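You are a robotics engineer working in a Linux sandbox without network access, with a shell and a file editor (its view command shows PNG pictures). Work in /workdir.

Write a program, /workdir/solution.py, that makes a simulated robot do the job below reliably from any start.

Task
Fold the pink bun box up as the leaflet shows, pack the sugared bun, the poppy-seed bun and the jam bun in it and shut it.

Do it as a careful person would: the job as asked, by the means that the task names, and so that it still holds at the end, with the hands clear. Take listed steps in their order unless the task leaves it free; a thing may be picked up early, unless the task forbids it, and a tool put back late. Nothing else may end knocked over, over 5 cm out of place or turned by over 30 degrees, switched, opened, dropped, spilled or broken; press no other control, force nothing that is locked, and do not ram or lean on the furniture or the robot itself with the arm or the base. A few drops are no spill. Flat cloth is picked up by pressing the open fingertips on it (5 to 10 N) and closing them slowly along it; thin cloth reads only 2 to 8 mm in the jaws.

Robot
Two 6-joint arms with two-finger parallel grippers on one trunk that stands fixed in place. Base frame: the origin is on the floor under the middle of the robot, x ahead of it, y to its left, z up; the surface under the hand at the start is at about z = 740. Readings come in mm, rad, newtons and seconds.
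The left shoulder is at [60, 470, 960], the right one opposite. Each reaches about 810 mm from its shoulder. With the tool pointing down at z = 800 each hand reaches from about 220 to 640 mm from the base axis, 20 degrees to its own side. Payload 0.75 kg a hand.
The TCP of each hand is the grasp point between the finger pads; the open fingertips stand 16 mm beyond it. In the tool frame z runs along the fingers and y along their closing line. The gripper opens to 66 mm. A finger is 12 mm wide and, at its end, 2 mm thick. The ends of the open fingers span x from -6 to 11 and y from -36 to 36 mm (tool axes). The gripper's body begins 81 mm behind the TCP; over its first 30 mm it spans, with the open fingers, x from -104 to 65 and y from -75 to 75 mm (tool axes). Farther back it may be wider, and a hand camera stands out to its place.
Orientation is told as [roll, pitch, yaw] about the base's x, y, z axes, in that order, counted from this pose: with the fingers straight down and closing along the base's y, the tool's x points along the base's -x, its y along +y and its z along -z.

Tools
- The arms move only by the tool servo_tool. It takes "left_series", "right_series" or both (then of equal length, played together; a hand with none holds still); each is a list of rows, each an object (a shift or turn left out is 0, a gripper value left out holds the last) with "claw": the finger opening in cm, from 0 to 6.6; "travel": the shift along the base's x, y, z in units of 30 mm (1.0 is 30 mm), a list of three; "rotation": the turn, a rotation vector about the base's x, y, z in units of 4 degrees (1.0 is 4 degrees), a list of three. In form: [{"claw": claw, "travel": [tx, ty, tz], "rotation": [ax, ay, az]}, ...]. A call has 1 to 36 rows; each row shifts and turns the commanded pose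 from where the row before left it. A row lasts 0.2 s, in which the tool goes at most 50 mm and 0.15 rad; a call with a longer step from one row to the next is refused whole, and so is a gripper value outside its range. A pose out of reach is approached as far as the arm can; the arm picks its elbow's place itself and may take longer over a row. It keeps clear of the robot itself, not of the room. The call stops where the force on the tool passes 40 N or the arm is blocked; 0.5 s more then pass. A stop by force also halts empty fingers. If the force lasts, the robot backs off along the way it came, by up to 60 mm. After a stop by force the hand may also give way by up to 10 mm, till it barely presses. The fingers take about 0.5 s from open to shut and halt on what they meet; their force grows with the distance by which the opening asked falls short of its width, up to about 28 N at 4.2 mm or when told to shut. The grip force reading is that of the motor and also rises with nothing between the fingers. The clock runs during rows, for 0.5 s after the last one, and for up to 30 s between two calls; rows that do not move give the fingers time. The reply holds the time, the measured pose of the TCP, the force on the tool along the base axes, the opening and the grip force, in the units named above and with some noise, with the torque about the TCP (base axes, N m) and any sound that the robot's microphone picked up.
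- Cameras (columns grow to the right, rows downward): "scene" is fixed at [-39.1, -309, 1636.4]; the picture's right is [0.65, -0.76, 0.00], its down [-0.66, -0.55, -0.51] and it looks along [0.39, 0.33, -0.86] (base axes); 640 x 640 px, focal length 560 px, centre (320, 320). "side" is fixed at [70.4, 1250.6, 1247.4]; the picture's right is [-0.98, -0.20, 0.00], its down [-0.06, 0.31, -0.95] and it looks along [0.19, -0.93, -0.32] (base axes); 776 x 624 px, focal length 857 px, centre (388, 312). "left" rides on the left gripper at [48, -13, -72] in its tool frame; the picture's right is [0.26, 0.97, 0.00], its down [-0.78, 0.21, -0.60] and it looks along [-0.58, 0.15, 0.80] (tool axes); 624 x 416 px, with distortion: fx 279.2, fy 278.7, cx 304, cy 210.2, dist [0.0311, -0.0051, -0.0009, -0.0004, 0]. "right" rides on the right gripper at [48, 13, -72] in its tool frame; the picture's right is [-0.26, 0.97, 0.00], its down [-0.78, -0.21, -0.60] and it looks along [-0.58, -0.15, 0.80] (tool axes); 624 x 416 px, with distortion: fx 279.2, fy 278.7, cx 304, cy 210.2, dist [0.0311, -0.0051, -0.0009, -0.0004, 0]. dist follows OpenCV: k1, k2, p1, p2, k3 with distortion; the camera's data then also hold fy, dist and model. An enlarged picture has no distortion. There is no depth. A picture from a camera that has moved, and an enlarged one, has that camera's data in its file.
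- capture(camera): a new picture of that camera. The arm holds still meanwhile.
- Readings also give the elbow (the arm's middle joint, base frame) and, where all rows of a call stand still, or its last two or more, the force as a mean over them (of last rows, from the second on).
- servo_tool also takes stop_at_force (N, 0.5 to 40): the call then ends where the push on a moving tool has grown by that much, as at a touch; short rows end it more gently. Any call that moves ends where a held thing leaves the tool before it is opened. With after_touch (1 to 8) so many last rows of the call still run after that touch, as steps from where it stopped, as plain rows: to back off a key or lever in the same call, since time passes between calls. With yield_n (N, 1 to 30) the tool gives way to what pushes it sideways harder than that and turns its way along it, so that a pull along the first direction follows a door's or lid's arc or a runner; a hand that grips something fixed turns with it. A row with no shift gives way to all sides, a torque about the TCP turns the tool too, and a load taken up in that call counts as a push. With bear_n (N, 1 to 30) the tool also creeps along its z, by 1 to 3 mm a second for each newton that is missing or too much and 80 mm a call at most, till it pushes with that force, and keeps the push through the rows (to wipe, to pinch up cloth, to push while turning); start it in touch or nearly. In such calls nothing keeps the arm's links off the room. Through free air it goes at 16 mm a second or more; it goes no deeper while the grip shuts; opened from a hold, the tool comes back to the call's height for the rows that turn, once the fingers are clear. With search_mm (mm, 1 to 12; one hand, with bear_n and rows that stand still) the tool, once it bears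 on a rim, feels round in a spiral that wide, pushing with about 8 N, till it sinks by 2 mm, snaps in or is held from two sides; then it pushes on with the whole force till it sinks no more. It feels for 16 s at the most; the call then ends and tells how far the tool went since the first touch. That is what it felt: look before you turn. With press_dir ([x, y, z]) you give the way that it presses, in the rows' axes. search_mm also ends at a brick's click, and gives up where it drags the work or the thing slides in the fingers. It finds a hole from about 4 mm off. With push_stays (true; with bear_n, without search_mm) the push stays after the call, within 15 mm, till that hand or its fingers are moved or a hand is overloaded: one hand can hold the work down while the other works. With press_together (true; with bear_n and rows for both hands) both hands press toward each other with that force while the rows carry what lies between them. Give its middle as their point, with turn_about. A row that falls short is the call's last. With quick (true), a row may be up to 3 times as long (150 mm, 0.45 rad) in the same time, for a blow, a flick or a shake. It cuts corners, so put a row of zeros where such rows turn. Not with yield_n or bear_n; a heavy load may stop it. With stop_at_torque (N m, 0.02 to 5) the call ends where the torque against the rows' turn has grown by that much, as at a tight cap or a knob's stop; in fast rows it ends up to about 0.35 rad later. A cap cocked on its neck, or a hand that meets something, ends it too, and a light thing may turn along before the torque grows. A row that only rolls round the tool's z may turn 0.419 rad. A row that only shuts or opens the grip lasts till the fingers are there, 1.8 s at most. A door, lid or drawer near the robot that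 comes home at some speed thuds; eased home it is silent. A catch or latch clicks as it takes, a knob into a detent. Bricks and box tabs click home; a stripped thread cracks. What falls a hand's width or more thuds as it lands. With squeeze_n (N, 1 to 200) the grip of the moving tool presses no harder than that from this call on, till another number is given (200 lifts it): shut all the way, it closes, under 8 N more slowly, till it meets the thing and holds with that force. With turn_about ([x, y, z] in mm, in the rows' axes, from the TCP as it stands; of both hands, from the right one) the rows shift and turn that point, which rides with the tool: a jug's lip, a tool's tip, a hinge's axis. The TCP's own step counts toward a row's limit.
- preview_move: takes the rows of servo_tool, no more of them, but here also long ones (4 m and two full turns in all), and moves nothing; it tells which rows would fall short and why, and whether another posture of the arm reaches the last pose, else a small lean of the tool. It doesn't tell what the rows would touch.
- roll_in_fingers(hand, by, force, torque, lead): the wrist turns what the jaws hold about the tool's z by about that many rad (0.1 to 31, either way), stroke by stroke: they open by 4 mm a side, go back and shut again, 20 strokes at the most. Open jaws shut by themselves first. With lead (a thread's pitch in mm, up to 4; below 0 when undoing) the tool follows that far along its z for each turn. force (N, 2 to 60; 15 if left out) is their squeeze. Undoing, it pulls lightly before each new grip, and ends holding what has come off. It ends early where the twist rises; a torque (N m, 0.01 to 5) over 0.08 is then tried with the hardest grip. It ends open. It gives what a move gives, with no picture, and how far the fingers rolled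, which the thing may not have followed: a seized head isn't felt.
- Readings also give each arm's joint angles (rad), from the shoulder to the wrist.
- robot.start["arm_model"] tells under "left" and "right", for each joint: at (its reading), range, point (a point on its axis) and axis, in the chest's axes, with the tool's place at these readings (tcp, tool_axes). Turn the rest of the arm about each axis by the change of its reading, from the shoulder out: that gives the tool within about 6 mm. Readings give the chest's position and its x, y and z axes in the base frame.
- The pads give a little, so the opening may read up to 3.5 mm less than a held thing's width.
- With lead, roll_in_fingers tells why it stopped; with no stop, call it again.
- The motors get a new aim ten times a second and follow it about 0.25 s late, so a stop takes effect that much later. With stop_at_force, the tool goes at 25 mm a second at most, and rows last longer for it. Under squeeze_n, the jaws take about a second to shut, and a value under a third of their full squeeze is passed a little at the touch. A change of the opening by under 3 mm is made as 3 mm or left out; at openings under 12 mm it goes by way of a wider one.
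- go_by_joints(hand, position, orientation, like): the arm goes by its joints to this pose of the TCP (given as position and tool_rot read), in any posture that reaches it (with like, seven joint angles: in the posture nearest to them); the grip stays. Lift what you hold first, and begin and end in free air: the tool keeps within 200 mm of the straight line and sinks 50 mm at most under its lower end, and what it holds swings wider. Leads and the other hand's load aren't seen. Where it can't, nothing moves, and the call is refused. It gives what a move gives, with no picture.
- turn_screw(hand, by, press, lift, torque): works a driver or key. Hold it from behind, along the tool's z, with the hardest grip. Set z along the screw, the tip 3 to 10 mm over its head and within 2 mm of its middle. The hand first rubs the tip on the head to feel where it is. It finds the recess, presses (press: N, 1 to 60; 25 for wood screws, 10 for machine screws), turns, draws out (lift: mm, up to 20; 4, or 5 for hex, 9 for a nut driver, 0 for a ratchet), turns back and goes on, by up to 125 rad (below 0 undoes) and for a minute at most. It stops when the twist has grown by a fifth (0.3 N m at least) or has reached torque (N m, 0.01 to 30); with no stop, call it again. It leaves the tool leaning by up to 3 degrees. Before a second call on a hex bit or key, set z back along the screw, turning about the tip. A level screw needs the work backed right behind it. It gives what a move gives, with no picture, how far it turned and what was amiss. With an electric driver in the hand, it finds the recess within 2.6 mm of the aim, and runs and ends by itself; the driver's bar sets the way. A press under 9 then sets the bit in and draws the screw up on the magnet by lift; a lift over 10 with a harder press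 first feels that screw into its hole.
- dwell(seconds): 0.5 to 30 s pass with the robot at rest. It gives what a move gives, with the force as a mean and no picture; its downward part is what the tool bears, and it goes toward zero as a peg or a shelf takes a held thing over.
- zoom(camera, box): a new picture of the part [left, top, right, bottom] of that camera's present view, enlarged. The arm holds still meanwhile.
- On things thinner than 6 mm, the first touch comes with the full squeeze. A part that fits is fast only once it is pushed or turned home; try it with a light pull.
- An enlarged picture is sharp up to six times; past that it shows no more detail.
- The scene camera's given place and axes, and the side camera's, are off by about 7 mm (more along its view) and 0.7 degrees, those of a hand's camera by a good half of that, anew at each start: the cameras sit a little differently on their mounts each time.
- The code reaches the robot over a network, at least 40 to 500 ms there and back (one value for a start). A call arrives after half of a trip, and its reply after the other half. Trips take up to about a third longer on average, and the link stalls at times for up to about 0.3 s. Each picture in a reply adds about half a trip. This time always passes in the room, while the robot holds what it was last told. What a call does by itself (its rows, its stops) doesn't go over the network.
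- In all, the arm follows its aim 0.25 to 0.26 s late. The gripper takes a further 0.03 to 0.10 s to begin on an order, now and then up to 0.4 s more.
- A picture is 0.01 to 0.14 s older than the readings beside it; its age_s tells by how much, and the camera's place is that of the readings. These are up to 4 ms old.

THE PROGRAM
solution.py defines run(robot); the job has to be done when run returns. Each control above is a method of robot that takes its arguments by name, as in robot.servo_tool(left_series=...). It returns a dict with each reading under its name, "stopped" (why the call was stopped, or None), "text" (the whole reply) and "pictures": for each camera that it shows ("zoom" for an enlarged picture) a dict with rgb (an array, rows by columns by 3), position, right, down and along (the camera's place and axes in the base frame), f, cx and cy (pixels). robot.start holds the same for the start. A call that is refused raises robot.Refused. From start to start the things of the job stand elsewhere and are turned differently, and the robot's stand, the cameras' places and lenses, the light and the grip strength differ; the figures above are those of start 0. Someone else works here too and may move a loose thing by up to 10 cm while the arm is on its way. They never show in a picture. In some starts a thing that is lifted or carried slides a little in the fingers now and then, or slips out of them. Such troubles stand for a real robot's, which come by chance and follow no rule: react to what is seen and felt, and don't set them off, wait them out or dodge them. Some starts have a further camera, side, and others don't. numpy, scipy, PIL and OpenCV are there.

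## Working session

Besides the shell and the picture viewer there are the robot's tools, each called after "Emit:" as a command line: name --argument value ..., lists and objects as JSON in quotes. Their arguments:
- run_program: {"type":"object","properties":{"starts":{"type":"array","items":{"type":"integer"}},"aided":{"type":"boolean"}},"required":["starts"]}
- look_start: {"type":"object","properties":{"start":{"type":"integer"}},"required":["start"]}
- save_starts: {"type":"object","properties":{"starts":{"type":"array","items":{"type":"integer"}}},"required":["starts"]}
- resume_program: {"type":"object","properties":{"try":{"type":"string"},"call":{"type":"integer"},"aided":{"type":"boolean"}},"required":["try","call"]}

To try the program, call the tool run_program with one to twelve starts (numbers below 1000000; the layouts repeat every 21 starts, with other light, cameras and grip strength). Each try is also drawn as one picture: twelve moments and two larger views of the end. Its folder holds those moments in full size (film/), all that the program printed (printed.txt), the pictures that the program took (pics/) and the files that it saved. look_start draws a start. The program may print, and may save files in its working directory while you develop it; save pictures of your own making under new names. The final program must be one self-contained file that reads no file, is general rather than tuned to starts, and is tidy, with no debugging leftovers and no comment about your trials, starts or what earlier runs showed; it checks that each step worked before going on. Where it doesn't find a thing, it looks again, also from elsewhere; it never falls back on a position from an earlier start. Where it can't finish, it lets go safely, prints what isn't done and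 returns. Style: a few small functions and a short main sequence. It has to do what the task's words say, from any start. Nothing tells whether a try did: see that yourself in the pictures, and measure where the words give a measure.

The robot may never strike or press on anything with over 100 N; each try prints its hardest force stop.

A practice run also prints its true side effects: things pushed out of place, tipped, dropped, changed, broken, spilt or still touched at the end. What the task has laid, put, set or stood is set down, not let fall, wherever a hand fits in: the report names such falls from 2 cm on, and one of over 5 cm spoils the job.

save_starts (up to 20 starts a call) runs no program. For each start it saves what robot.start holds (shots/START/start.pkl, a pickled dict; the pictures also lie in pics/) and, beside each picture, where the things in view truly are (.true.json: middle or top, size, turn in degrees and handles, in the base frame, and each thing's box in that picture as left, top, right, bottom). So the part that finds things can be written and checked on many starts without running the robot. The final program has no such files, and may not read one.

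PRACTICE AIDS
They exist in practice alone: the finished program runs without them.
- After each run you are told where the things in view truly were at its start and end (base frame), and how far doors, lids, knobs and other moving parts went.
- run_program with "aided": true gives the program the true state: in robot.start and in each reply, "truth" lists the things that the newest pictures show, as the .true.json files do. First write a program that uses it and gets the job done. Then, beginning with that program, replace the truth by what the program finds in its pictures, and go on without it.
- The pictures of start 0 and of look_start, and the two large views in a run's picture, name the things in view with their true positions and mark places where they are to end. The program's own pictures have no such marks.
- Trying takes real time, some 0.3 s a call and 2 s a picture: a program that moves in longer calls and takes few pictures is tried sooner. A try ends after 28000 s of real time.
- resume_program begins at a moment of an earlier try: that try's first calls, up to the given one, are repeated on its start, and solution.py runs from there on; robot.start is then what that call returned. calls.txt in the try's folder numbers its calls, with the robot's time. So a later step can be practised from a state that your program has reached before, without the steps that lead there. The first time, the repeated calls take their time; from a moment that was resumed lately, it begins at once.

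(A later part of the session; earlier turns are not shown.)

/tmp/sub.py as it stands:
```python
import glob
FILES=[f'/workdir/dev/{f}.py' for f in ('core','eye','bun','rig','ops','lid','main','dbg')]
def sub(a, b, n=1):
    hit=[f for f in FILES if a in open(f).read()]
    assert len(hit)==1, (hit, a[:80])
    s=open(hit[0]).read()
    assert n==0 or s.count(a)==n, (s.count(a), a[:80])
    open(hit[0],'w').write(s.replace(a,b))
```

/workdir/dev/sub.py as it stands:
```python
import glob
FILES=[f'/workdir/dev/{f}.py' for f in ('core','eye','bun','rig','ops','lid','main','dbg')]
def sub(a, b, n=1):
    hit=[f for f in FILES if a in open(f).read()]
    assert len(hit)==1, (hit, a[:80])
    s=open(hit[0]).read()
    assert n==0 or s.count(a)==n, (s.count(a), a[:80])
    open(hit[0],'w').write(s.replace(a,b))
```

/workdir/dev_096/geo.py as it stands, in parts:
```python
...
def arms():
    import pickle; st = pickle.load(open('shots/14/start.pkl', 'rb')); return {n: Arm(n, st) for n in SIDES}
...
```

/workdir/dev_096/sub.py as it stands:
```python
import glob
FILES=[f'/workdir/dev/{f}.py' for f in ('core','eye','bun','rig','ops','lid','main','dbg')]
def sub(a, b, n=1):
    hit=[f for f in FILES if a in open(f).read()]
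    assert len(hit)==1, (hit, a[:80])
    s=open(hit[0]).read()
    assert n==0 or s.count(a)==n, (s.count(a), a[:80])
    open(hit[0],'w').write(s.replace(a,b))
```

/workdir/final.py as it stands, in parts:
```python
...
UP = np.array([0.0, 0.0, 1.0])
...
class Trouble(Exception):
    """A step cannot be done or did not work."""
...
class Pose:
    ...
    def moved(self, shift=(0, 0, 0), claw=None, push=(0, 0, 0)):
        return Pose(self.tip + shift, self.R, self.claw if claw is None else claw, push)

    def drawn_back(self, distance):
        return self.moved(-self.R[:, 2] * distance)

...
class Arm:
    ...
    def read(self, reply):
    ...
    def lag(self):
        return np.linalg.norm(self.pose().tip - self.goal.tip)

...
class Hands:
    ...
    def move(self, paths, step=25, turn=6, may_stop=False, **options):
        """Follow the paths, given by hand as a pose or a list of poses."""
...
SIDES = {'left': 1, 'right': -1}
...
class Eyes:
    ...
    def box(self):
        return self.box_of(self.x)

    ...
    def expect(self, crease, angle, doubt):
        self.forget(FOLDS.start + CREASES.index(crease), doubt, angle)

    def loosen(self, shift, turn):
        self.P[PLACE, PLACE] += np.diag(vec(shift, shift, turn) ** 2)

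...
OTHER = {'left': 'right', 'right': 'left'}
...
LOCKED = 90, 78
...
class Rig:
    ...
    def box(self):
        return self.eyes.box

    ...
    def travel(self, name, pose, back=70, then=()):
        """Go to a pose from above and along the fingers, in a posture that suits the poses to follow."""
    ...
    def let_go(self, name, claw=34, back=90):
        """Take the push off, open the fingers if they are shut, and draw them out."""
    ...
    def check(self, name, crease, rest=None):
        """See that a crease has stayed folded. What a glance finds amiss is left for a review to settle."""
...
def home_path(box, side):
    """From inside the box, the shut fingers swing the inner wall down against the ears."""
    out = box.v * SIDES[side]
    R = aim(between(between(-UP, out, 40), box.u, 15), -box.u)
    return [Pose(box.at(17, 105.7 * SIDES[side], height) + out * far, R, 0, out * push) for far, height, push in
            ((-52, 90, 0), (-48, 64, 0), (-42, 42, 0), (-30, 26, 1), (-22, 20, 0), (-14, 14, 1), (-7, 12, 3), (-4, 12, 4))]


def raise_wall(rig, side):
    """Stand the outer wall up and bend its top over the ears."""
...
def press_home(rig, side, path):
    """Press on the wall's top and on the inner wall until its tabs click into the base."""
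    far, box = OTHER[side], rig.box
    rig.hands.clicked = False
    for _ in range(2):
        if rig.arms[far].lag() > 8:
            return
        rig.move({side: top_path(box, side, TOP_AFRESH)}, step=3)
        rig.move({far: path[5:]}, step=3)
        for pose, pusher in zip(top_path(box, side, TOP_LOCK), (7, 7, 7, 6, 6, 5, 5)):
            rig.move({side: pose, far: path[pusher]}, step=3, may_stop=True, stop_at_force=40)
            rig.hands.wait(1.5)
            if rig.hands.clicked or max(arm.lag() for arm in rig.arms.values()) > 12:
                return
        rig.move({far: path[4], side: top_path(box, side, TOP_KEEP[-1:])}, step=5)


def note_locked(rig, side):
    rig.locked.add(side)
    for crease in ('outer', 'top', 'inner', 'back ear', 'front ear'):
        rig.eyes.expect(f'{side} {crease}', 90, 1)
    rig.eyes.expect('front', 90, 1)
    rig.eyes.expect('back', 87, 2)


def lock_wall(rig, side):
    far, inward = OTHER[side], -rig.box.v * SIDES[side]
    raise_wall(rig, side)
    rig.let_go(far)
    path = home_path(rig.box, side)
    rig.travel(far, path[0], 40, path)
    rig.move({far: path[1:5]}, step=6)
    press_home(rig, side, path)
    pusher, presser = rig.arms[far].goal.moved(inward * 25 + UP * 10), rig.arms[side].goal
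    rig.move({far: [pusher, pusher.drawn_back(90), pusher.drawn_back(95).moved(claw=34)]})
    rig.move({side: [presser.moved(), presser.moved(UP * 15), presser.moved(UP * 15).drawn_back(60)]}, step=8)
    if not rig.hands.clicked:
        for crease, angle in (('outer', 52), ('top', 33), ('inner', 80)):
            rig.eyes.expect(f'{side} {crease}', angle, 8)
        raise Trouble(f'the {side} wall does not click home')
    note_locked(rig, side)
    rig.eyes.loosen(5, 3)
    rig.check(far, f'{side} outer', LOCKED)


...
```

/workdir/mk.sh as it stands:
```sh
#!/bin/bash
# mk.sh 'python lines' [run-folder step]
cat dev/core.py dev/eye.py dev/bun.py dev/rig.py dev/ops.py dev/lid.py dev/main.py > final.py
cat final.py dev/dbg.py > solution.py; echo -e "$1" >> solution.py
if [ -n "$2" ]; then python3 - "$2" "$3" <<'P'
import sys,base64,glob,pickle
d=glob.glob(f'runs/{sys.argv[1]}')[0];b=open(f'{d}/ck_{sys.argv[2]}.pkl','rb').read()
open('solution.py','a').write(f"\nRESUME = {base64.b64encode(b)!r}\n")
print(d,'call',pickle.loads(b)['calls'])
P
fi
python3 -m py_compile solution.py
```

```bash
cd /workdir; cat dev/eye.py; cat dev/bun.py
```

```text
# ---------------------------------------------------------------- the box

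# The blank's own frame: u runs from the front wall to the lid, v to the left.
# Each panel: parent, a point of its crease, the way it extends from there, and its outline (for v >= 0).
MIDDLE_PANELS = {
    'base': (None, (0, 0), (1, 0), [(53.5, 0), (53.5, 105.7), (-53.5, 105.7), (-53.5, 0)]),
    'front': ('base', (-53.5, 0), (-1, 0), [(-53.5, 0), (-53.5, 103.5), (-114.7, 103.5), (-114.7, 10.6), (-111, 9.9),
                                            (-107.3, 7.5), (-104.9, 4), (-104.1, 0)]),
    'back': ('base', (53.5, 0), (1, 0), [(115.4, 0), (115.4, 103.5), (53.5, 103.5), (53.5, 0)]),
    'lid': ('back', (115.4, 0), (1, 0), [(220, 0), (220, 98), (115.4, 98), (115.4, 0)]),
    'tuck': ('lid', (220, 0), (1, 0), [(276, 0), (276, 73), (274.4, 80.5), (269.5, 87), (262.5, 91.3), (255, 93),
                                       (220, 93), (220, 0)]),
}
SIDE_PANELS = {
    'wing': ('lid', 98, [(215, 98), (195.5, 150.6), (162.3, 150.6), (149, 142.6), (137.5, 133.5), (128.2, 123.5),
                         (121.8, 113.5), (118.9, 106), (117, 98)]),
    'back ear': ('back', 103.5, [(113.4, 103.5), (112, 126.5), (97.5, 151.8), (61, 151.8), (55.3, 148.5), (55.3, 103.5)]),
    'front ear': ('front', 103.5, [(-55.3, 103.5), (-55.3, 148.5), (-61, 151.8), (-97.5, 151.8), (-112, 126.5),
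                                   (-113.4, 103.5)]),
    'outer': ('base', 105.7, [(53.8, 105.7), (53.8, 167.8), (-53.8, 167.8), (-53.8, 105.7)]),
    'top': ('outer', 167.8, [(51, 167.8), (51, 172.9), (-51, 172.9), (-51, 167.8)]),
    'inner': ('top', 172.9, [(50.8, 172.9), (48, 231), (38, 231), (36.5, 232.8), (20, 232.8), (18, 231), (-18, 231),
                             (-20, 232.8), (-36.5, 232.8), (-38, 231), (-48, 231), (-50.8, 172.9)]),
}
SIDES = {'left': 1, 'right': -1}
CARD = 1.8


def panel_table():
    panels = {name: (parent, vec(*at, 0), vec(*out, 0), np.array(half + [(u, -v) for u, v in half[-2:0:-1]], float))
              for name, (parent, at, out, half) in MIDDLE_PANELS.items()}
    for side, s in SIDES.items():
        for name, (parent, v, outline) in SIDE_PANELS.items():
            parent = parent if parent in MIDDLE_PANELS else f'{side} {parent}'
            panels[f'{side} {name}'] = parent, vec(0, v * s, 0), vec(0, s, 0), (np.array(outline) * [1, s])[::s]
    return panels


PANELS = panel_table()
NAMES = list(PANELS)
CREASES = NAMES[1:]


def outline_samples(spacing=4.0):
    """Points along all panels' outlines: their panel, place and outward direction."""
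    samples = []
    for index, (_, _, _, outline) in enumerate(PANELS.values()):
        for a, b in zip(outline, np.roll(outline, -1, 0)):
            count = max(1, int(np.linalg.norm(b - a) / spacing))
            out = unit(vec(b[1] - a[1], a[0] - b[0], 0))
            samples += [(index, np.r_[a + (b - a) * (k + 0.5) / count, 0], out) for k in range(count)]
    return [np.array(column) for column in zip(*samples)]


def panel_masks():
    masks = np.zeros((len(PANELS), 600, 600), np.uint8)
    for mask, (_, _, _, outline) in zip(masks, PANELS.values()):
        cv2.fillPoly(mask, [np.round((outline + 300) * 8).astype(np.int32)], 1, shift=3)
    return masks.astype(bool)


EDGE_PANEL, EDGE_POINT, EDGE_OUT = outline_samples()
EDGE_STARTS = np.flatnonzero(np.diff(EDGE_PANEL)) + 1
MASKS = panel_masks()
FACE_CELLS = np.argwhere(MASKS[:, ::12, ::12])
FACE_PANEL, FACE_POINT = FACE_CELLS[:, 0], (FACE_CELLS[:, ::-1] * 12.0 - 300) * [1, 1, 0]


class Box:
    """The box at a place (x, y, heading) with its creases folded by the given angles."""

    def __init__(self, place, angles):
        self.place, self.angles = np.array(place, float), dict(angles)
        self.R, self.origin = about(UP, place[2]), vec(place[0], place[1], TABLE)
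        self.u, self.v = self.R[:, 0], self.R[:, 1]
        frames = {'base': (self.R, self.origin + UP * CARD / 2)}
        for name in CREASES:
            parent, at, out, _ = PANELS[name]
            turn, (R, p) = rotation(vec(out[1], -out[0], 0) * np.radians(self.angles[name])), frames[parent]
            frames[name] = R @ turn, p + R @ (at - turn @ at)
        self.turns, self.shifts = (np.array(column) for column in zip(*frames.values()))

    def at(self, u, v, height=0.0):
        return self.origin + self.R @ vec(u, v, height)

    def on(self, panel, u, v, off=0.0):
        index = NAMES.index(panel)
        return self.shifts[index] + self.turns[index] @ vec(u, v, off)

    def folded(self, angles):
        return Box(self.place, {**self.angles, **angles})

    def points(self, panels, flat):
        return np.einsum('nij,nj->ni', self.turns[panels], flat) + self.shifts[panels]

    def surface(self):
        return np.vstack([self.points(EDGE_PANEL, EDGE_POINT), self.points(FACE_PANEL, FACE_POINT)])

    def hits(self, eye, rays):
        """The nearest panel that each ray meets, or -1."""
        eyes, rays = np.einsum('kji,kj->ki', self.turns, eye - self.shifts), rays @ self.turns
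        far = -eyes[:, None, 2] / np.where(np.abs(rays[..., 2]) > 1e-9, rays[..., 2], 1e-9)
        cell = np.clip(eyes[:, None, :2] + rays[..., :2] * far[..., None] + 300.5, 0, 599).astype(int)
        far = np.where(MASKS[np.arange(len(PANELS))[:, None], cell[..., 1], cell[..., 0]] & (far > 0), far, np.inf)
        return np.where(np.isfinite(far.min(0)), far.argmin(0), -1)


# ---------------------------------------------------------------- seeing

class Picture:
    """A picture with its lens, the camera's place as told, and maps of what is pink and what is the robot."""

    def __init__(self, data, camera, arm=None):
        self.camera, self.rgb = camera, data['rgb']
        self.f, self.centre = vec(data['f'], data.get('fy', data['f'])), vec(data['cx'], data['cy'])
        self.dist = np.array(data.get('dist', [0] * 5), float)
        U, _, V = np.linalg.svd(np.array([data['right'], data['down'], data['along']]).T)
        self.told = np.array(data['position'], float), U @ V
        self.q, self.reading = (arm.q, arm.reading) if arm else (None, None)
        self.colour = cv2.GaussianBlur(self.rgb.astype(np.float32), (0, 0), 0.7)
        self.grey = self.colour.mean(2)
        self.pink, self.yellow = (-np.diff(self.colour) / (self.grey[..., None] + 15)).transpose(2, 0, 1)
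        dark = ((self.grey < 58) & (self.pink < 0.2)).astype(np.uint8)
        self.dark = cv2.dilate(cv2.morphologyEx(dark, cv2.MORPH_OPEN, np.ones((4, 4))), np.ones((3, 3)))
        self.card = np.where(self.dark, 0, np.where((self.pink > 0.13) & (self.yellow < 0.35 * self.pink), 1.0, -1.0))
        self.coarse = cv2.resize(self.card, None, fx=0.5, fy=0.5, interpolation=cv2.INTER_AREA)

    def project(self, points, view):
        d = (points - view[0]) @ view[1]
        x, y = np.moveaxis(d[..., :2] / np.maximum(d[..., 2:], 10), -1, 0)
        k1, k2, p1, p2, _ = self.dist
        r = np.minimum(x * x + y * y, 3)
        gain = 1 + k1 * r + k2 * r * r
        return self.centre + self.f * np.stack([x * gain + 2 * p1 * x * y + p2 * (r + 2 * x * x),
                                                y * gain + p1 * (r + 2 * y * y) + 2 * p2 * x * y], -1)

    def rays(self, pixels, view):
        K = np.array([[self.f[0], 0, self.centre[0]], [0, self.f[1], self.centre[1]], [0, 0, 1]])
        flat = cv2.undistortPoints(np.asarray(pixels, float).reshape(-1, 1, 2), K, self.dist)[:, 0]
        return unit(np.c_[flat, np.ones(len(flat))] @ view[1].T)

    def pink_area(self, edge_points, view, near):
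        """The area within the panels' outlines that is pink, less that which is not, as if it lay near a point."""
        mask = np.zeros(self.coarse.shape, np.uint8)
        for outline in np.split((self.project(edge_points, view) * 4 - 2).astype(np.int32), EDGE_STARTS):
            cv2.fillPoly(mask, [outline], 1, shift=3)
        return cv2.mean(self.coarse, mask)[0] * cv2.countNonZero(mask) * (2 * np.linalg.norm(near - view[0]) / self.f[0]) ** 2

    def across(self, points, along, outward, view):
        """Where edge points show, and the outward normals of their edges in the picture."""
        pixels = self.project(points, view)
        normals = unit(self.project(points + along, view) - pixels)[:, ::-1] * [1, -1]
        return pixels, normals * np.sign(((self.project(points + outward, view) - pixels) * normals).sum(1))[:, None]

    def steps(self, image, pixels, normals, span):
        """How much the image falls at each half pixel along the normals, and where the robot is in the way."""
        offsets = np.arange(-span - 3, span + 3.01, 0.5)
        where = np.moveaxis((pixels[:, None] + normals[:, None] * offsets[:, None])[..., ::-1], -1, 0)
        kernel = -np.exp(-(np.arange(-6, 7) / 3) ** 2 / 2) * np.arange(-6, 7)
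        fall = cv2.filter2D(map_coordinates(image, where, order=1, mode='nearest'), -1, kernel[None] / kernel[:6].sum())
        hidden = cv2.dilate(map_coordinates(self.dark, where, order=0, cval=1), np.ones((1, 13)))
        return offsets[6:-6], fall[:, 6:-6], hidden[:, 6:-6] > 0


def strongest(offsets, strength):
    """The offset and height of each row's peak, the nearer ones preferred."""
    best = np.clip(np.argmax(strength * (1 - 0.5 * (offsets / offsets[-1]) ** 2), 1), 1, len(offsets) - 2)
    a, b, c = (strength[np.arange(len(best)), best + k] for k in (-1, 0, 1))
    return offsets[best] + 0.25 * np.clip((a - c) / np.minimum(a - 2 * b + c, -1e-6), -2, 2), b


def finger_edges(width):
    """Points on the edges of the two fingers in the tool's frame, with directions along and out of them."""
    edges = []
    for s in (1, -1):
        inner, outer = vec(-1.07, s * width / 2, 16), vec(8.7, s * (width / 2 + 2.3), 16)
        edges += [(inner + vec(k, 0, 0), vec(1, 0, 0), vec(0, -s, 1)) for k in np.linspace(1.5, 8.3, 5)]
        for start, along, out in ((inner, vec(-0.359, s * 0.098, -1), vec(-1, -s, 0)),
                                  (outer, vec(0.201, s * 0.43, -1), vec(1, s * 0.3, 0))):
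            edges += [(start + along * k, along, out) for k in np.linspace(2, 30, 10)]
    return [np.array(column) for column in zip(*edges)]


# One estimate holds the errors of both arms and the scene camera, the present picture's own error, and the box.
ERRORS = {'left': slice(0, 18), 'right': slice(18, 36), 'scene': slice(36, 42)}
SHAKE, PLACE, FOLDS = slice(42, 48), slice(48, 51), slice(51, 67)
WORK_AREA = 380, 150, 0
BENEFIT_OF_DOUBT = 8
ARM_DOUBT = [25] * 6 + [8, 8, 8, 4, 4, 4] + [5, 5, 5, 4, 4, 4]


class Eyes:
    """Keeps the estimate up to date from the edges seen in pictures."""

    def __init__(self, hands):
        self.hands, self.robot = hands, hands.robot
        doubt = vec(*ARM_DOUBT, *ARM_DOUBT, 12, 12, 12, 8, 8, 12, *[1] * 6, 10, 10, 3, *[0.3] * 16)
        self.adopt(np.zeros(67), np.diag(doubt ** 2))
        self.x[PLACE] = WORK_AREA

    @property
    def box(self):
        return self.box_of(self.x)

    @staticmethod
    def box_of(x):
        return Box(x[PLACE], zip(CREASES, x[FOLDS]))

    def forget(self, part, doubt, value=None):
        self.P[part, :] = self.P[:, part] = 0
        index = np.arange(len(self.x))[part]
        self.P[index, index] = np.square(doubt)
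        if value is not None:
            self.x[part] = value

    def expect(self, crease, angle, doubt):
        self.forget(FOLDS.start + CREASES.index(crease), doubt, angle)

    def loosen(self, shift, turn):
        self.P[PLACE, PLACE] += np.diag(vec(shift, shift, turn) ** 2)

    def shoot(self, camera):
        return Picture(self.robot.capture(camera=camera)['pictures'][camera], camera, self.hands.arms.get(camera))

    def view(self, picture, x=None, mount_only=False):
        """The true place and axes of the picture's camera."""
        x = self.x if x is None else x
        error, (p, R) = x[ERRORS[picture.camera]].reshape(-1, 6), picture.told
        own = error[-1] + (0 if mount_only else x[SHAKE])
        p, R = p + R @ own[3:], R @ rotation(own[:3] / 1000)
        if picture.q is None or mount_only:
            return p, R
        shift, turn = self.hands.arms[picture.camera].correction(picture.q, error)
        return picture.reading[0] + shift + turn @ (p - picture.reading[0]), turn @ R

    def fit(self, match, free, spans):
        """Bring the estimate into line with matched edges. Gives it, its covariance and the remaining misses."""
        x, free = self.x.copy(), np.concatenate([np.arange(len(self.x))[part] for part in free])
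        for span in spans:
            misses = match(x, span)
            miss, J = misses(x), []
            for i in free:
                J.append((misses(x + 0.1 * (np.arange(len(x)) == i)) - miss) / 0.1)
            J, noise = np.array(J).T, 0.6 + span / 4
            target, step = J @ (x - self.x)[free] - miss, (x - self.x)[free]
            for _ in range(6):
                weight = 1 / (noise ** 2 + (target - J @ step) ** 2 * 2) / 2
                H = J.T @ (J * weight[:, None])
                gain = self.P[:, free] @ np.linalg.inv(np.eye(len(free)) + H @ self.P[np.ix_(free, free)])
                x = self.x + gain @ (J.T @ (weight * target))
                step = (x - self.x)[free]
        P = self.P - gain @ H @ self.P[free]
        return x, (P + P.T) / 2, target - J @ step

    def state(self):
        return self.x.copy(), self.P.copy()

    def adopt(self, x, P):
        self.x, self.P = x, P
        for name, arm in self.hands.arms.items():
            arm.error = x[ERRORS[name]].reshape(3, 6)

    def find_fingers(self, picture, width):
        """The outline of the fingers tells how the camera sits on the hand."""
        p, R = picture.reading
        points, along, out = (column @ R.T for column in finger_edges(width))

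        def match(x, span):
            pixels, normals = picture.across(points + p, along, out, self.view(picture, x, True))
            offsets, fall, _ = picture.steps(np.minimum(picture.grey, 150), pixels, normals, span)
            found, height = strongest(offsets, -fall)
            seen, targets = height > 8, pixels + normals * found[:, None]
            return lambda y: ((picture.project(points + p, self.view(picture, y, True)) - targets) * normals).sum(1)[seen]

        mount = ERRORS[picture.camera].stop
        x, P, miss = self.fit(match, [slice(mount - 6, mount)], (30, 20, 10, 5, 3, 3))
        if (np.abs(miss) < 1).sum() < 30:
            return False
        self.adopt(x, P)
        return True

    def outline(self, picture, x):
        """The box's edge points that stand against the background, on whichever face lies outermost."""
        box, view = self.box_of(x), self.view(picture, x)
        turns = box.turns[EDGE_PANEL]
        points, out = box.points(EDGE_PANEL, EDGE_POINT), np.einsum('nij,nj->ni', turns, EDGE_OUT)
        pixels, normals = picture.across(points, np.cross(turns[..., 2], out), out, view)
        face = np.sign(((picture.project(points + turns[..., 2], view) - pixels) * normals).sum(1))
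        keep = np.flatnonzero(((pixels > 0) & (pixels < picture.grey.shape[::-1])).all(1) & ((points - view[0]) @ view[1][:, 2] > 30))
        if len(keep):
            margin = (1.5 + 1.5 * picture.f[0] / np.linalg.norm(points - view[0], axis=1))[keep, None] * normals[keep]
            inside, beyond = (box.hits(view[0], picture.rays(pixels[keep] + k * margin, view)) for k in (-1, 1))
            keep = keep[(inside == EDGE_PANEL[keep]) & (beyond < 0)]
        flat = EDGE_POINT[keep] + face[keep, None] * UP * CARD / 2
        return EDGE_PANEL[keep], flat, picture.project(box.points(EDGE_PANEL[keep], flat), view), normals[keep]

    def track(self, picture, spans=(24, 16, 10, 6, 3, 3)):
        """Fit the box's outline. Tells whether enough of it was found where it should be."""
        self.forget(SHAKE, vec(1.5, 1.5, 1.5, 0.4, 0.4, 0.4), 0)
        self.shown = self.stray = 0

        def match(x, span):
            panels, flat, pixels, normals = self.outline(picture, x)
            if not len(panels):
                return lambda y: np.zeros(1)
            self.stray = (map_coordinates(picture.card, (pixels + normals * 5).T[::-1], order=0) > 0).sum()
            offsets, fall, hidden = picture.steps(picture.pink, pixels, normals, span)
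            found, height = strongest(offsets, fall * ~hidden)
            free = ~hidden[:, len(offsets) // 2]
            seen, self.shown = free & (height > 0.08), free.sum()
            panels, flat, targets, normals = panels[seen], flat[seen], (pixels + normals * found[:, None])[seen], normals[seen]
            return lambda y: ((picture.project(self.box_of(y).points(panels, flat), self.view(picture, y)) - targets) * normals).sum(1)

        x, P, miss = self.fit(match, [ERRORS[picture.camera], SHAKE, PLACE, FOLDS], spans)
        self.good = (np.abs(miss) < 1.5).sum()
        if self.good < max(30, self.shown * (0.6 if self.stray > 0.08 * self.good else 0.4)):
            return False
        self.adopt(x, P)
        return True

    def search(self, pictures, reach, turn, creases=()):
        """Shift and turn the box, and fold the creases any way, till it best covers what is pink in the pictures."""
        box, views = self.box, [self.view(picture) for picture in pictures]
        start = np.r_[box.place, [np.clip(box.angles[crease], -8, 98) for crease in creases]]
        bounds = [(at - far, at + far) for at, far in zip(box.place, (reach, reach, turn))] + [(-10, 100)] * len(creases)

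        def cost(values):
            tried = Box(values[:3], {**box.angles, **dict(zip(creases, values[3:]))})
            points = tried.points(EDGE_PANEL, EDGE_POINT)
            covered = sum(picture.pink_area(points, view, box.origin) for picture, view in zip(pictures, views))
            return np.abs(values - start).sum() * BENEFIT_OF_DOUBT - covered

        best = differential_evolution(cost, bounds, x0=start, popsize=10, maxiter=40, tol=0, atol=30, seed=0, polish=False).x
        gc.collect()
        self.forget(PLACE, vec(6, 6, 3), best[:3])
        for crease, angle in zip(creases, best[3:]):
            self.expect(crease, angle, 6)


BUN_RADIUS, BUN_HEIGHT, PLATTER = 25.5, 24, 10
BUN_CELL = 1.5
BUN_GRID = np.moveaxis(np.mgrid[180:760:BUN_CELL, -560:240:BUN_CELL, 0:1][..., 0], 0, -1)
NEIGHBOURS = (np.mgrid[-26:27, -26:27].T @ [1, 1j]).T * BUN_CELL


def ring(inner, outer):
    weights = np.clip(np.minimum(abs(NEIGHBOURS) - inner, outer - abs(NEIGHBOURS)) / BUN_CELL + 0.5, 0, 1)
    return weights / weights.sum()


class Platter:
    """The oblong platter, as told by the row of buns on it."""

    def __init__(self, buns):
        self.middle = np.mean(buns, 0)
        along = np.linalg.svd(buns - self.middle)[2][0]
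        self.along = along * np.sign(along[0])
        self.across = np.cross(UP, self.along)

    def gap(self, points):
        """How far the nearest of the points lies outside its edge; below zero if one lies within."""
        return (np.abs((points - self.middle) @ np.c_[self.along, self.across]) - (130, 52)).max(-1).min()


class Plan:
    """A picture laid out over the table, to find buns that stand at a given height. Each map has a value for each cell."""

    def __init__(self, picture, view, floor):
        self.picture, self.view, self.floor = picture, view, floor
        cast = np.median(picture.yellow[(picture.grey > 90) & (picture.pink < 0.1)])
        self.tan = np.clip((picture.yellow - cast - 0.05) / 0.12, 0, 1)

    def laid_out(self, image, height):
        """The image as it lies on a level above the floor, and where that level is seen."""
        points = BUN_GRID + UP * (self.floor + height)
        pixels = self.picture.project(points, self.view).astype(np.float32)
        seen = cv2.remap(self.picture.dark, pixels, None, cv2.INTER_NEAREST, borderValue=1) == 0
        seen &= (points - self.view[0]) @ self.view[1][:, 2] > 30
        return cv2.remap(np.float32(image), pixels, None, cv2.INTER_LINEAR), np.float32(seen)

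    @staticmethod
    def ring_mean(image, seen, *radii):
        """The mean of what is seen on a ring round each cell, and how much of that ring is seen."""
        total, part = (cv2.filter2D(each, -1, ring(*radii), borderType=cv2.BORDER_CONSTANT) for each in (image * seen, seen))
        return total / np.maximum(part, 0.05), part

    def rims(self):
        """From afar, a bun shows a tan rim with nothing tan round it."""
        crust, seen = self.laid_out(self.tan, BUN_HEIGHT / 2)
        rim = self.ring_mean(crust, seen, BUN_RADIUS - 3.5, BUN_RADIUS)[0]
        crust = self.laid_out(self.tan, 5)[0] * self.laid_out(self.tan, BUN_HEIGHT - 5)[0]
        close = self.ring_mean(crust, seen, BUN_RADIUS + 0.5, BUN_RADIUS + 5.5)[0]
        beyond, part = self.ring_mean(crust, seen, BUN_RADIUS + 6, BUN_RADIUS + 11)
        return np.maximum(rim - close - beyond * 2.5, 0) * np.clip(part * 3 - 1.3, 0, 1)

    def circles(self):
        """From close above, a bun shows a round outline."""
        image, seen = self.laid_out(np.log(cv2.GaussianBlur(self.picture.colour, (0, 0), 1) + 20), BUN_HEIGHT / 2 + 3)
        slope = cv2.Sobel(image, -1, 0, 1) + 1j * cv2.Sobel(image, -1, 1, 0)
        edge = (slope ** 2).sum(2) / ((abs(slope) ** 2).sum(2) + 0.06) * seen
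        circle = ring(BUN_RADIUS - 2, BUN_RADIUS + 2.5) * np.exp(2j * np.angle(NEIGHBOURS))
        return cv2.filter2D(edge.real, -1, circle.real) + cv2.filter2D(edge.imag, -1, circle.imag)

    def tops(self):
        """The buns differ by their tops: white, brown, or with a red spot."""
        brown = self.ring_mean(*self.laid_out(self.tan, BUN_HEIGHT - 1), 12, 17)[0]
        red = self.ring_mean(*self.laid_out((self.picture.pink > 0.5) & (self.tan < 0.5), BUN_HEIGHT - 1), -2, 15)[0]
        jam = np.minimum(red / 0.2, 1)
        return {'sugared': np.clip(2 - 5 * brown, 0, 2) * (1 - jam), 'poppy-seed': brown * (1 - jam), 'jam': jam}

    def best(self, fit):
        return BUN_GRID[np.unravel_index(fit.argmax(), fit.shape)] + UP * (self.floor + BUN_HEIGHT / 2)
```

```bash
cd /workdir; cat > /tmp/e.py <<'EOF'
exec(open('/workdir/dev/sub.py').read())
sub('''    far, box = OTHER[side], rig.box
    rig.hands.clicked = False
    for _ in range(2):
        if rig.arms[far].lag() > 8:
            return
''','''    far, box = OTHER[side], rig.box
    for _ in range(2):
        if rig.hands.clicked or rig.arms[far].lag() > 8:
            return
''')
sub('''def lock_wall(rig, side):
    far, inward = OTHER[side], -rig.box.v * SIDES[side]
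    raise_wall(rig, side)
    rig.let_go(far)
    path = home_path(rig.box, side)
    rig.travel(far, path[0], 40, path)
    rig.move({far: path[1:5]}, step=6)
    press_home(rig, side, path)
    pusher, presser = rig.arms[far].goal.moved(inward * 25 + UP * 10), rig.arms[side].goal
    rig.move({far: [pusher, pusher.drawn_back(90), pusher.drawn_back(95).moved(claw=34)]})
    rig.move({side: [presser.moved(), presser.moved(UP * 15), presser.moved(UP * 15).drawn_back(60)]}, step=8)
    if not rig.hands.clicked:
        for crease, angle in (('outer', 52), ('top', 33), ('inner', 80)):
            rig.eyes.expect(f'{side} {crease}', angle, 8)
        raise Trouble(f'the {side} wall does not click home')
    note_locked(rig, side)
    rig.eyes.loosen(5, 3)
    rig.check(far, f'{side} outer', LOCKED)''','''def tuck_inner(rig, side):
    """The far hand reaches into the box, helps the inner wall home and comes out again."""
    far, path = OTHER[side], home_path(rig.box, side)
    rig.travel(far, path[0], 40, path)
    rig.move({far: path[1:5]}, step=6)
    press_home(rig, side, path)
    pusher = rig.arms[far].goal.moved(UP * 10 - rig.box.v * SIDES[side] * 25)
    rig.move({far: [pusher, pusher.drawn_back(90), pusher.drawn_back(95).moved(claw=34)]})


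def lock_wall(rig, side):
    rig.hands.clicked = False
    try:
        raise_wall(rig, side)
        rig.let_go(OTHER[side])
        if not rig.hands.clicked:
            tuck_inner(rig, side)
        presser = rig.arms[side].goal
        rig.move({side: [presser.moved(), presser.moved(UP * 15), presser.moved(UP * 15).drawn_back(60)]}, step=8)
    finally:
        if rig.hands.clicked:
            note_locked(rig, side)
    if side not in rig.locked:
        for crease, angle in (('outer', 52), ('top', 33), ('inner', 80)):
            rig.eyes.expect(f'{side} {crease}', angle, 8)
        raise Trouble(f'the {side} wall does not click home')
    rig.eyes.loosen(5, 3)
    rig.check(OTHER[side], f'{side} outer', LOCKED)''')
EOF
python3 /tmp/e.py; ./mk.sh 'UNTIL = 8' 103_start199 6; cat dev/dbg.py; grep -l "held thing left\|leaves the tool\|slip" runs/*/trace.txt | head -20; grep -h TROUBLE runs/09[5-9]*/trace.txt runs/10*/trace.txt | sed -E 's/ +/ /g; s/ \|.*//; s/TROUBLE [0-9]+ //' | cut -c1-130 | sort | uniq -c | sort -rn
```

```text
runs/103_start199 call 431


# ---------------------------------------------------------------- dev only
import pickle, time, sys, base64, traceback
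from PIL import Image
np.set_printoptions(precision=0, suppress=True, linewidth=220)
LOG = open('log.txt', 'w'); TRACE = open('trace.txt', 'w')
def trace(*a): print(*a, file=TRACE, flush=True)
def log(*a): print(*a, file=LOG, flush=True); trace(*a)
QUIET = ('.png', 'stops so far', 'stopped in row', 'taken', 'joints allow', 'of its own')
SHORT = {'front wall': 'front', 'back wall': 'back', 'tuck flap': 'tuck'}
def ab(k): return ''.join(w[0] for w in k.split()) if ' ' in k else k
class Spy:
    def __init__(s, robot):
        s._r = robot; s.start = robot.start; s.Refused = robot.Refused; s.truth = {}; s.n = 0; s.calls = 0; s.t = 0; s.fresh = []; s.note(robot.start)
    def note(s, r):
        s.t = r.get('time', s.t)
        if 'truth' in r: s.fresh = []
        for t in r.get('truth', []):
            if t['name'] in ('bun platter', 'sugared bun', 'poppy-seed bun', 'jam bun') and t['name'] in s.truth and np.linalg.norm(vec(*t['centre']) - s.truth[t['name']]['centre']) > 3 and (t['name'] == 'bun platter' or s.calls < 550): log('  MOVED', s.calls, t['name'], vec(*s.truth[t['name']]['centre']), vec(*t['centre']))
            k = t['name'].replace('pink bun box', '').strip() or 'box'
            k = SHORT.get(k, k).replace('outer wall', 'outer').replace('wall top', 'top').replace('inner wall', 'inner').replace('lid wing', 'wing')
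            s.truth[k] = t; s.fresh.append(k)
        for l in r.get('text', '').split('\n'):
            if l.strip() and not l.startswith(('left_', 'right_', 'time', 'chest', 'truth', '[', '{')) and not any(w in l for w in QUIET) or any(w in l.lower() for w in ('click', 'sound', 'hear')): log('  TEXT', s.t, l[:200])
        if r.get('stopped'): (trace if 'as much as was asked' in r['stopped'] else log)('  STOP', s.calls, str(r['stopped'])[11:90], *(vec(*r[n + '_wrist_force']) for n in SIDES))
        if 'left_position' in r: s.last = r
        return r
    def __getattr__(s, k):
        def f(**kw):
            s.calls += 1
            return s.note(getattr(s._r, k)(**kw))
        return f
    def folds(s):
        b = s.truth.get('box')
        if not b: return ''
        return f"{vec(*b['centre'])} {b['yaw'] + 90:.0f} t{b['tilt']:.0f} " + ' '.join(f"{ab(k)}{'' if k in s.fresh else '?'}={s.truth[k]['now']:.0f}" for k in CREASES if k in s.truth and abs(s.truth[k]['now']) > 1.5)
    def save(s, name, rgb):
        s.n += 1; Image.fromarray(rgb).save(f'v{s.n:02d}_{name}.png')
    def snap(s, name, p, half=200, cam='scene'):
        c = s.capture(camera=cam)['pictures'][cam]
        d = np.array(p) - c['position']; z = d @ c['along']; k = half * c['f'] / z; Hh, W = c['rgb'].shape[:2]
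        u, v = c['cx'] + c['f'] * (d @ c['right']) / z, c['cy'] + c['f'] * (d @ c['down']) / z
        b = [int(max(0, u - k)), int(max(0, v - k * .75)), int(min(W, u + k)), int(min(Hh, v + k * .75))]
        s.save(name, s.zoom(camera=cam, box=b)['pictures']['zoom']['rgb'])
def overlay(E, pic):
    im = pic.rgb.copy(); box = E.box; view = E.view(pic)
    for i, (_, _, _, o) in enumerate(PANELS.values()):
        P = box.points(np.full(len(o), i), np.c_[o, np.zeros(len(o))])
        if ((P - view[0]) @ view[1][:, 2]).min() > 20: cv2.polylines(im, [np.round(pic.project(P, view) * 8).astype(np.int32)], True, (0, 255, 255), 1, cv2.LINE_AA, 3)
    return im
def where():
    f = sys._getframe(2); out = []
    while f and f.f_code.co_name != 'attempt':
        if f.f_code.co_name not in ('g', '<listcomp>'): out.append(f.f_code.co_name)
        f = f.f_back
    return '<'.join(out[:3])
RIG = [None]
def errs(rig):
    T = rig.robot.truth; b = rig.box
    if 'box' not in T: return str(b.place) + ' ' + ' '.join(f'{ab(k)}={a:.0f}' for k, a in b.angles.items() if abs(a) > 3)
    return f"err{b.place - vec(*T['box']['centre'][:2], T['box']['yaw'] + 90)} " + ' '.join(f"{ab(k)}{a - T[k]['now']:+.0f}" for k, a in b.angles.items() if k in rig.robot.fresh and abs(a - T[k]['now']) > 3.5)
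def st(tag, hs):
    rig = RIG[0]; b = rig.box; out = []
    for h in hs:
        a = rig.arms[h]; p = a.pose()
        out.append(f"{h[0]} tip{(p.tip - b.origin) @ b.R} off{(p.tip - a.goal.tip) @ b.R} F{a.force @ b.R} w{a.width}")
    trace(f' {rig.robot.calls} {tag}', *out, '|', rig.robot.folds())
def wrap(cls, name, after):
    f = getattr(cls, name)
    def g(self, *a, **kw):
        r = f(self, *a, **kw); after(self, r, where(), *a); return r
    setattr(cls, name, g)
wrap(Hands, 'move', lambda s, r, w, paths: st(w, paths))
wrap(Hands, 'grip', lambda s, r, w, name, *a: st('grip<' + w, [name]))
def after_track(s, r, w, pic, *a):
    (trace if r else log)(f'   {s.robot.calls} look<{w}', pic.camera, r, s.good, '/', s.shown, f's{s.stray}', errs(RIG[0]))
    if not r and s.robot.n < 12: s.robot.save(f'{s.robot.calls}{pic.camera}', overlay(s, pic))
wrap(Eyes, 'track', after_track)
_init = Trouble.__init__
def t_init(self, *a):
    _init(self, *a); self.where = where()
Trouble.__init__ = t_init
_withdraw = withdraw
def withdraw(rig):
    e = sys.exc_info()[1]; log('  TROUBLE', rig.robot.calls, getattr(e, 'where', 'REFUSED'), str(e)[:150], '|', rig.robot.folds()); TROUBLES.append(e)
    if len(TROUBLES) < 4: rig.robot.snap('trouble', rig.box.at(0, 0, 70), 260)
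    if len(TROUBLES) > MAX_TROUBLES: raise SystemError('too many')
    _withdraw(rig)
_see = see_bun
def see_bun(rig, kind, centre):
    r = _see(rig, kind, centre); T = rig.robot.truth.get(kind + ' bun'); t = vec(*T['centre']) if T else 0
    log('   bun', kind, t, 'coarse', centre - t, 'fine', None if r is None else r - t, 'inbox', (t - rig.box.origin) @ rig.box.R); return r
import io
DUMPS = [0]
_pinit = Picture.__init__
def p_init(self, data, camera, arm=None):
    _pinit(self, data, camera, arm); self.data = data
Picture.__init__ = p_init
def dump(tag, eyes, pictures, extra):
    ps = []
    for p in pictures:
        b = io.BytesIO(); Image.fromarray(p.rgb).save(b, 'PNG', compress_level=1)
        ps.append(dict(data={k: v for k, v in p.data.items() if k != 'rgb'}, png=b.getvalue(), camera=p.camera, q=p.q, reading=p.reading))
    DUMPS[0] += 1; r = eyes.robot
    pickle.dump(dict(x=eyes.x, P=eyes.P, pictures=ps, extra=extra, truth=r.truth, fresh=r.fresh, calls=r.calls, last={k: v for k, v in r.last.items() if k != 'pictures'}), open(f'd{DUMPS[0]:02d}_{tag}.pkl', 'wb'))
_search = Eyes.search
def search(self, pictures, reach, turn, creases=()):
    who = sys._getframe(1).f_code.co_name
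    if who in ('review', 'locate') or who == 'check' and REVIEW_ALL: dump(who, self, pictures, creases)
    t = time.process_time(); _search(self, pictures, reach, turn, creases)
    (trace if who in ('check', 'survey') else log)(f'   SEARCH<{who} {self.robot.calls} {time.process_time() - t:.0f}s', self.box.place, errs(RIG[0]))
Eyes.search = search
REVIEW_ALL = False
TROUBLES = []; MAX_TROUBLES = 4; UNTIL = None; RESUME = None; AFTER = lambda rig: None
def checkpoint(rig, i):
    state = dict(i=i, calls=rig.robot.calls, eyes={k: v for k, v in vars(rig.eyes).items() if k not in ('hands', 'robot')}, truth=rig.robot.truth, last={k: v for k, v in rig.robot.last.items() if k != 'pictures'},
                 rig={k: v for k, v in vars(rig).items() if k not in ('hands', 'robot', 'arms', 'move', 'eyes', 'trouble', 'platter')}, platter=vars(rig.platter),
                 arms={n: {**vars(a), 'goal': vars(a.goal)} for n, a in rig.arms.items()})
    pickle.dump(state, open(f'ck_{i}.pkl', 'wb'))
def run(robot):
    robot = Spy(robot); first = 0
    if RESUME: state = pickle.loads(base64.b64decode(RESUME)); robot.start = state['last']
    rig = RIG[0] = Rig(robot)
    if RESUME:
        first = state['i'] + 1
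        vars(rig.eyes).update(state['eyes']); vars(rig).update(state['rig']); rig.platter = Platter.__new__(Platter); vars(rig.platter).update(state['platter']); rig.locked |= {s for s, k in (('right', 7), ('left', 10)) if first > k}; robot.calls = state['calls']; robot.truth = state['truth']
        for n, a in rig.arms.items(): vars(a).update(state['arms'][n]); a.goal = Pose(**a.goal)
    try:
        for i, (text, step, creases) in enumerate(steps()):
            if i < first: continue
            if not attempt(rig, step, creases): log('FAILED', i, text); break
            log(f'OK {i} c={robot.calls} t={robot.t:.0f}', robot.folds(), '|', errs(rig), *([rig.flat_place, rig.packing_place] if i == 0 else [])); checkpoint(rig, i)
            if REVIEW_ALL: dump('step', rig.eyes, rig.overview(), creases)
            if i == UNTIL: break
        AFTER(rig)
    except Exception:
        log(traceback.format_exc()[-600:] if not isinstance(sys.exc_info()[1], SystemError) else 'GAVE UP')
runs/088_start10/trace.txt
runs/090_start10/trace.txt
runs/090_start17/trace.txt
runs/090_start3/trace.txt
runs/091_start17/trace.txt
runs/092_start105/trace.txt
runs/092_start108/trace.txt
runs/092_start110/trace.txt
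runs/092_start124/trace.txt
runs/093_start132/trace.txt
runs/093_start139/trace.txt
runs/093_start141/trace.txt
runs/093_start146/trace.txt
runs/096_start154/trace.txt
runs/097_start171/trace.txt
runs/098_start173/trace.txt
runs/098_start174/trace.txt
runs/098_start177/trace.txt
runs/098_start178/trace.txt
runs/098_start179/trace.txt
     11  lock_wall<close_side the right wall does not click home
      8  review the box is not to be seen
      5  move<settle<drag an arm cannot go where it has to
      5  locate<approach<roll_wing the box is not to be seen
      5  check<press_lid<shut_lid the lid does not stay folded
      4  check<lock_wall<close_side the right outer does not stay folded
      3  REFUSED it found no way there; nothing moved
      2  pull_clear<lift_edges the blank does not come out from under the platter
      2  move<settle<carry stopped in row 3 (left hand): the force on the tool passed its limit at 43 N (the readings are from after the s
      1  move<settle<take_wall stopped in row 3 (left hand): the force on the tool passed its limit at 42 N (the readings are from after t
      1  locate<review the box is not to be seen
      1  locate<drag<arrange the box was moved
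```

```bash
cd /workdir; grep -h "held thing left\|leaves the tool\|slip" runs/*/trace.txt | sed -E 's/ +/ /g; s/[0-9.]+//g' | cut -c1-160 | sort | uniq -c | sort -rn | head; for f in runs/098_start173 runs/098_start174 runs/103_start19[3-5]; do echo $f; grep -A1 "held thing left" $f/trace.txt | cut -c1-150; done; grep -c "MOVED" runs/10[23]*/trace.txt runs/098*/trace.txt | grep -v ":0"
```

```text
      4  STOP  row  (left hand): the held thing left the tool; the commanded pose is now the [  - -] [  - -]
      3  STOP  row  (left hand): the held thing left the tool; the commanded pose is now the [-  -] [  ]
      3  STOP  row  (left hand): the held thing left the tool; the commanded pose is now the [  - ] [  ]
      3  STOP  row  (left hand): the held thing left the tool; the commanded pose is now the [  - -] [- - ]
      2  STOP  row  (left hand): the held thing left the tool; the commanded pose is now the [-  ] [- - ]
      2  STOP  row  (left hand): the held thing left the tool; the commanded pose is now the [-  ] [  - ]
      2  STOP  row  (left hand): the held thing left the tool; the commanded pose is now the [-  ] [  - -]
      2  STOP  row  (left hand): the held thing left the tool; the commanded pose is now the [-  ] [   -]
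      2  STOP  row  (left hand): the held thing left the tool; the commanded pose is now the [-  -] [  - ]
      2  STOP  row  (left hand): the held thing left the tool; the commanded pose is now the [-  -] [  - -]
runs/098_start173
  STOP 200 row 5 (left hand): the held thing left the tool; the commanded pose is now the  [ 1. -1. -0.] [ 0. -1. -0.]
 200 pinch_up<lift_edges l tip[  75. -112.   20.] off[0. 0. 0.] F[ 1. -1. -0.] w51.8 | [354. 194. 741.] -4 t0 rbe=25 ri=16
runs/098_start174
  STOP 240 row 5 (left hand): the held thing left the tool; the commanded pose is now the  [-1.  1. -1.] [ 0. -1.  0.]
 240 pinch_up<lift_edges l tip[ 78. 110.  20.] off[0. 0. 0.] F[-1.  1. -1.] w50.4 | [367. 193. 741.] -4 t0 front=15 lbe=21 rbe?=24 ri?=16
runs/103_start193
  STOP 232 row 3 (left hand): the held thing left the tool; the commanded pose is now the  [ 1. -0.  1.] [-0. -0. -1.]
 232 pinch_up<lift_edges l tip[  75. -111.   20.] off[0. 0. 0.] F[ 1. -0.  1.] w50.8 | [360. 191. 741.] -4 t0 rbe=24 ri=16
runs/103_start194
runs/103_start195
runs/102_start192/trace.txt:10
runs/098_start175/trace.txt:3
```

Emit:
resume_program --try "103_start199" --call 431 --aided true

```text
start 199: the program ran to its end; ended at 1098 s after 114 calls; force stops 0; side effects: none; picture: runs/104_start199/film.png
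truly, at the start (base frame, mm): pink bun box middle [320.0, 189.0, 741.0], turned -112.0 degrees; sugared bun middle [425.0, -266.0, 762.0], turned -126.0 degrees; pink bun box inside top [324.0, 188.0, 742.0], turned -112.0 degrees; poppy-seed bun middle [357.0, -216.0, 762.0], turned -56.0 degrees; jam bun middle [289.0, -165.0, 762.0], turned 14.0 degrees; bun platter middle [357.0, -216.0, 745.0], turned 54.0 degrees; pink bun box right back ear middle [349.0, 41.0, 741.0], turned to 0.0 degrees (shut 90.0, open 0.0); pink bun box back wall middle [399.0, 158.0, 741.0], turned to -0.0 degrees (shut 90.0, open 0.0); pink bun box right outer wall middle [269.0, 62.0, 741.0], turned to -0.0 degrees (shut 90.0, open 0.0); pink bun box right wall top middle [256.0, 31.0, 741.0], turned to 0.0 degrees (shut 90.0, open 0.0); pink bun box right front ear middle [196.0, 103.0, 741.0], turned to -0.0 degrees (shut 90.0, open 0.0); pink bun box front wall middle [242.0, 221.0, 741.0], turned to 0.0 degrees (shut 90.0, open 0.0); pink bun box right lid wing middle [432.0, 14.0, 741.0], turned to 0.0 degrees (shut 90.0, open 0.0); pink bun box right inner wall middle [244.0, 1.0, 741.0], turned to 0.0 degrees (shut 90.0, open 0.0); pink bun box lid middle [476.0, 126.0, 741.0], turned to -0.0 degrees (shut 90.0, open 0.0); pink bun box left back ear middle [444.0, 276.0, 741.0], turned to 0.0 degrees (shut 90.0, open 0.0)
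truly, at the end (base frame, mm): pink bun box middle [342.0, 49.0, 741.0], turned -90.0 degrees; sugared bun middle [425.0, -266.0, 762.0], turned -126.0 degrees; pink bun box inside top [346.0, 49.0, 742.0], turned -90.0 degrees; poppy-seed bun middle [357.0, -216.0, 762.0], turned -56.0 degrees; jam bun middle [289.0, -165.0, 762.0], turned 14.0 degrees; checked towel middle [319.0, 622.0, 760.0], its own corners [[288.0, 691.0, 741.0], [412.0, 642.0, 741.0], [434.0, 547.0, 741.0], [216.0, 602.0, 742.0]], 22% lying open
truly, parts that move: pink bun box right back ear turns from 90 (shut) to 0 (open) degrees: 0 at the start, 0 to 167.3 on the way, 89.6 at the end; pink bun box back wall turns from 90 (shut) to 0 (open) degrees: -0 at the start, -0.2 to 88.7 on the way, 85.6 at the end; pink bun box right outer wall turns from 90 (shut) to 0 (open) degrees: -0 at the start, -0.2 to 90.4 on the way, 89.6 at the end; pink bun box right wall top turns from 90 (shut) to 0 (open) degrees: 0 at the start, -0.2 to 93.1 on the way, 92.8 at the end; pink bun box right front ear turns from 90 (shut) to 0 (open) degrees: -0 at the start, -22.5 to 170.2 on the way, 89.5 at the end; pink bun box front wall turns from 90 (shut) to 0 (open) degrees: 0 at the start, 0 to 147.5 on the way, 90.9 at the end; pink bun box right lid wing turns from 90 (shut) to 0 (open) degrees: 0 at the start, 0 to 0.3 on the way, 0.2 at the end; pink bun box right inner wall turns from 90 (shut) to 0 (open) degrees: 0 at the start, -0.4 to 155.9 on the way, 87.4 at the end
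```

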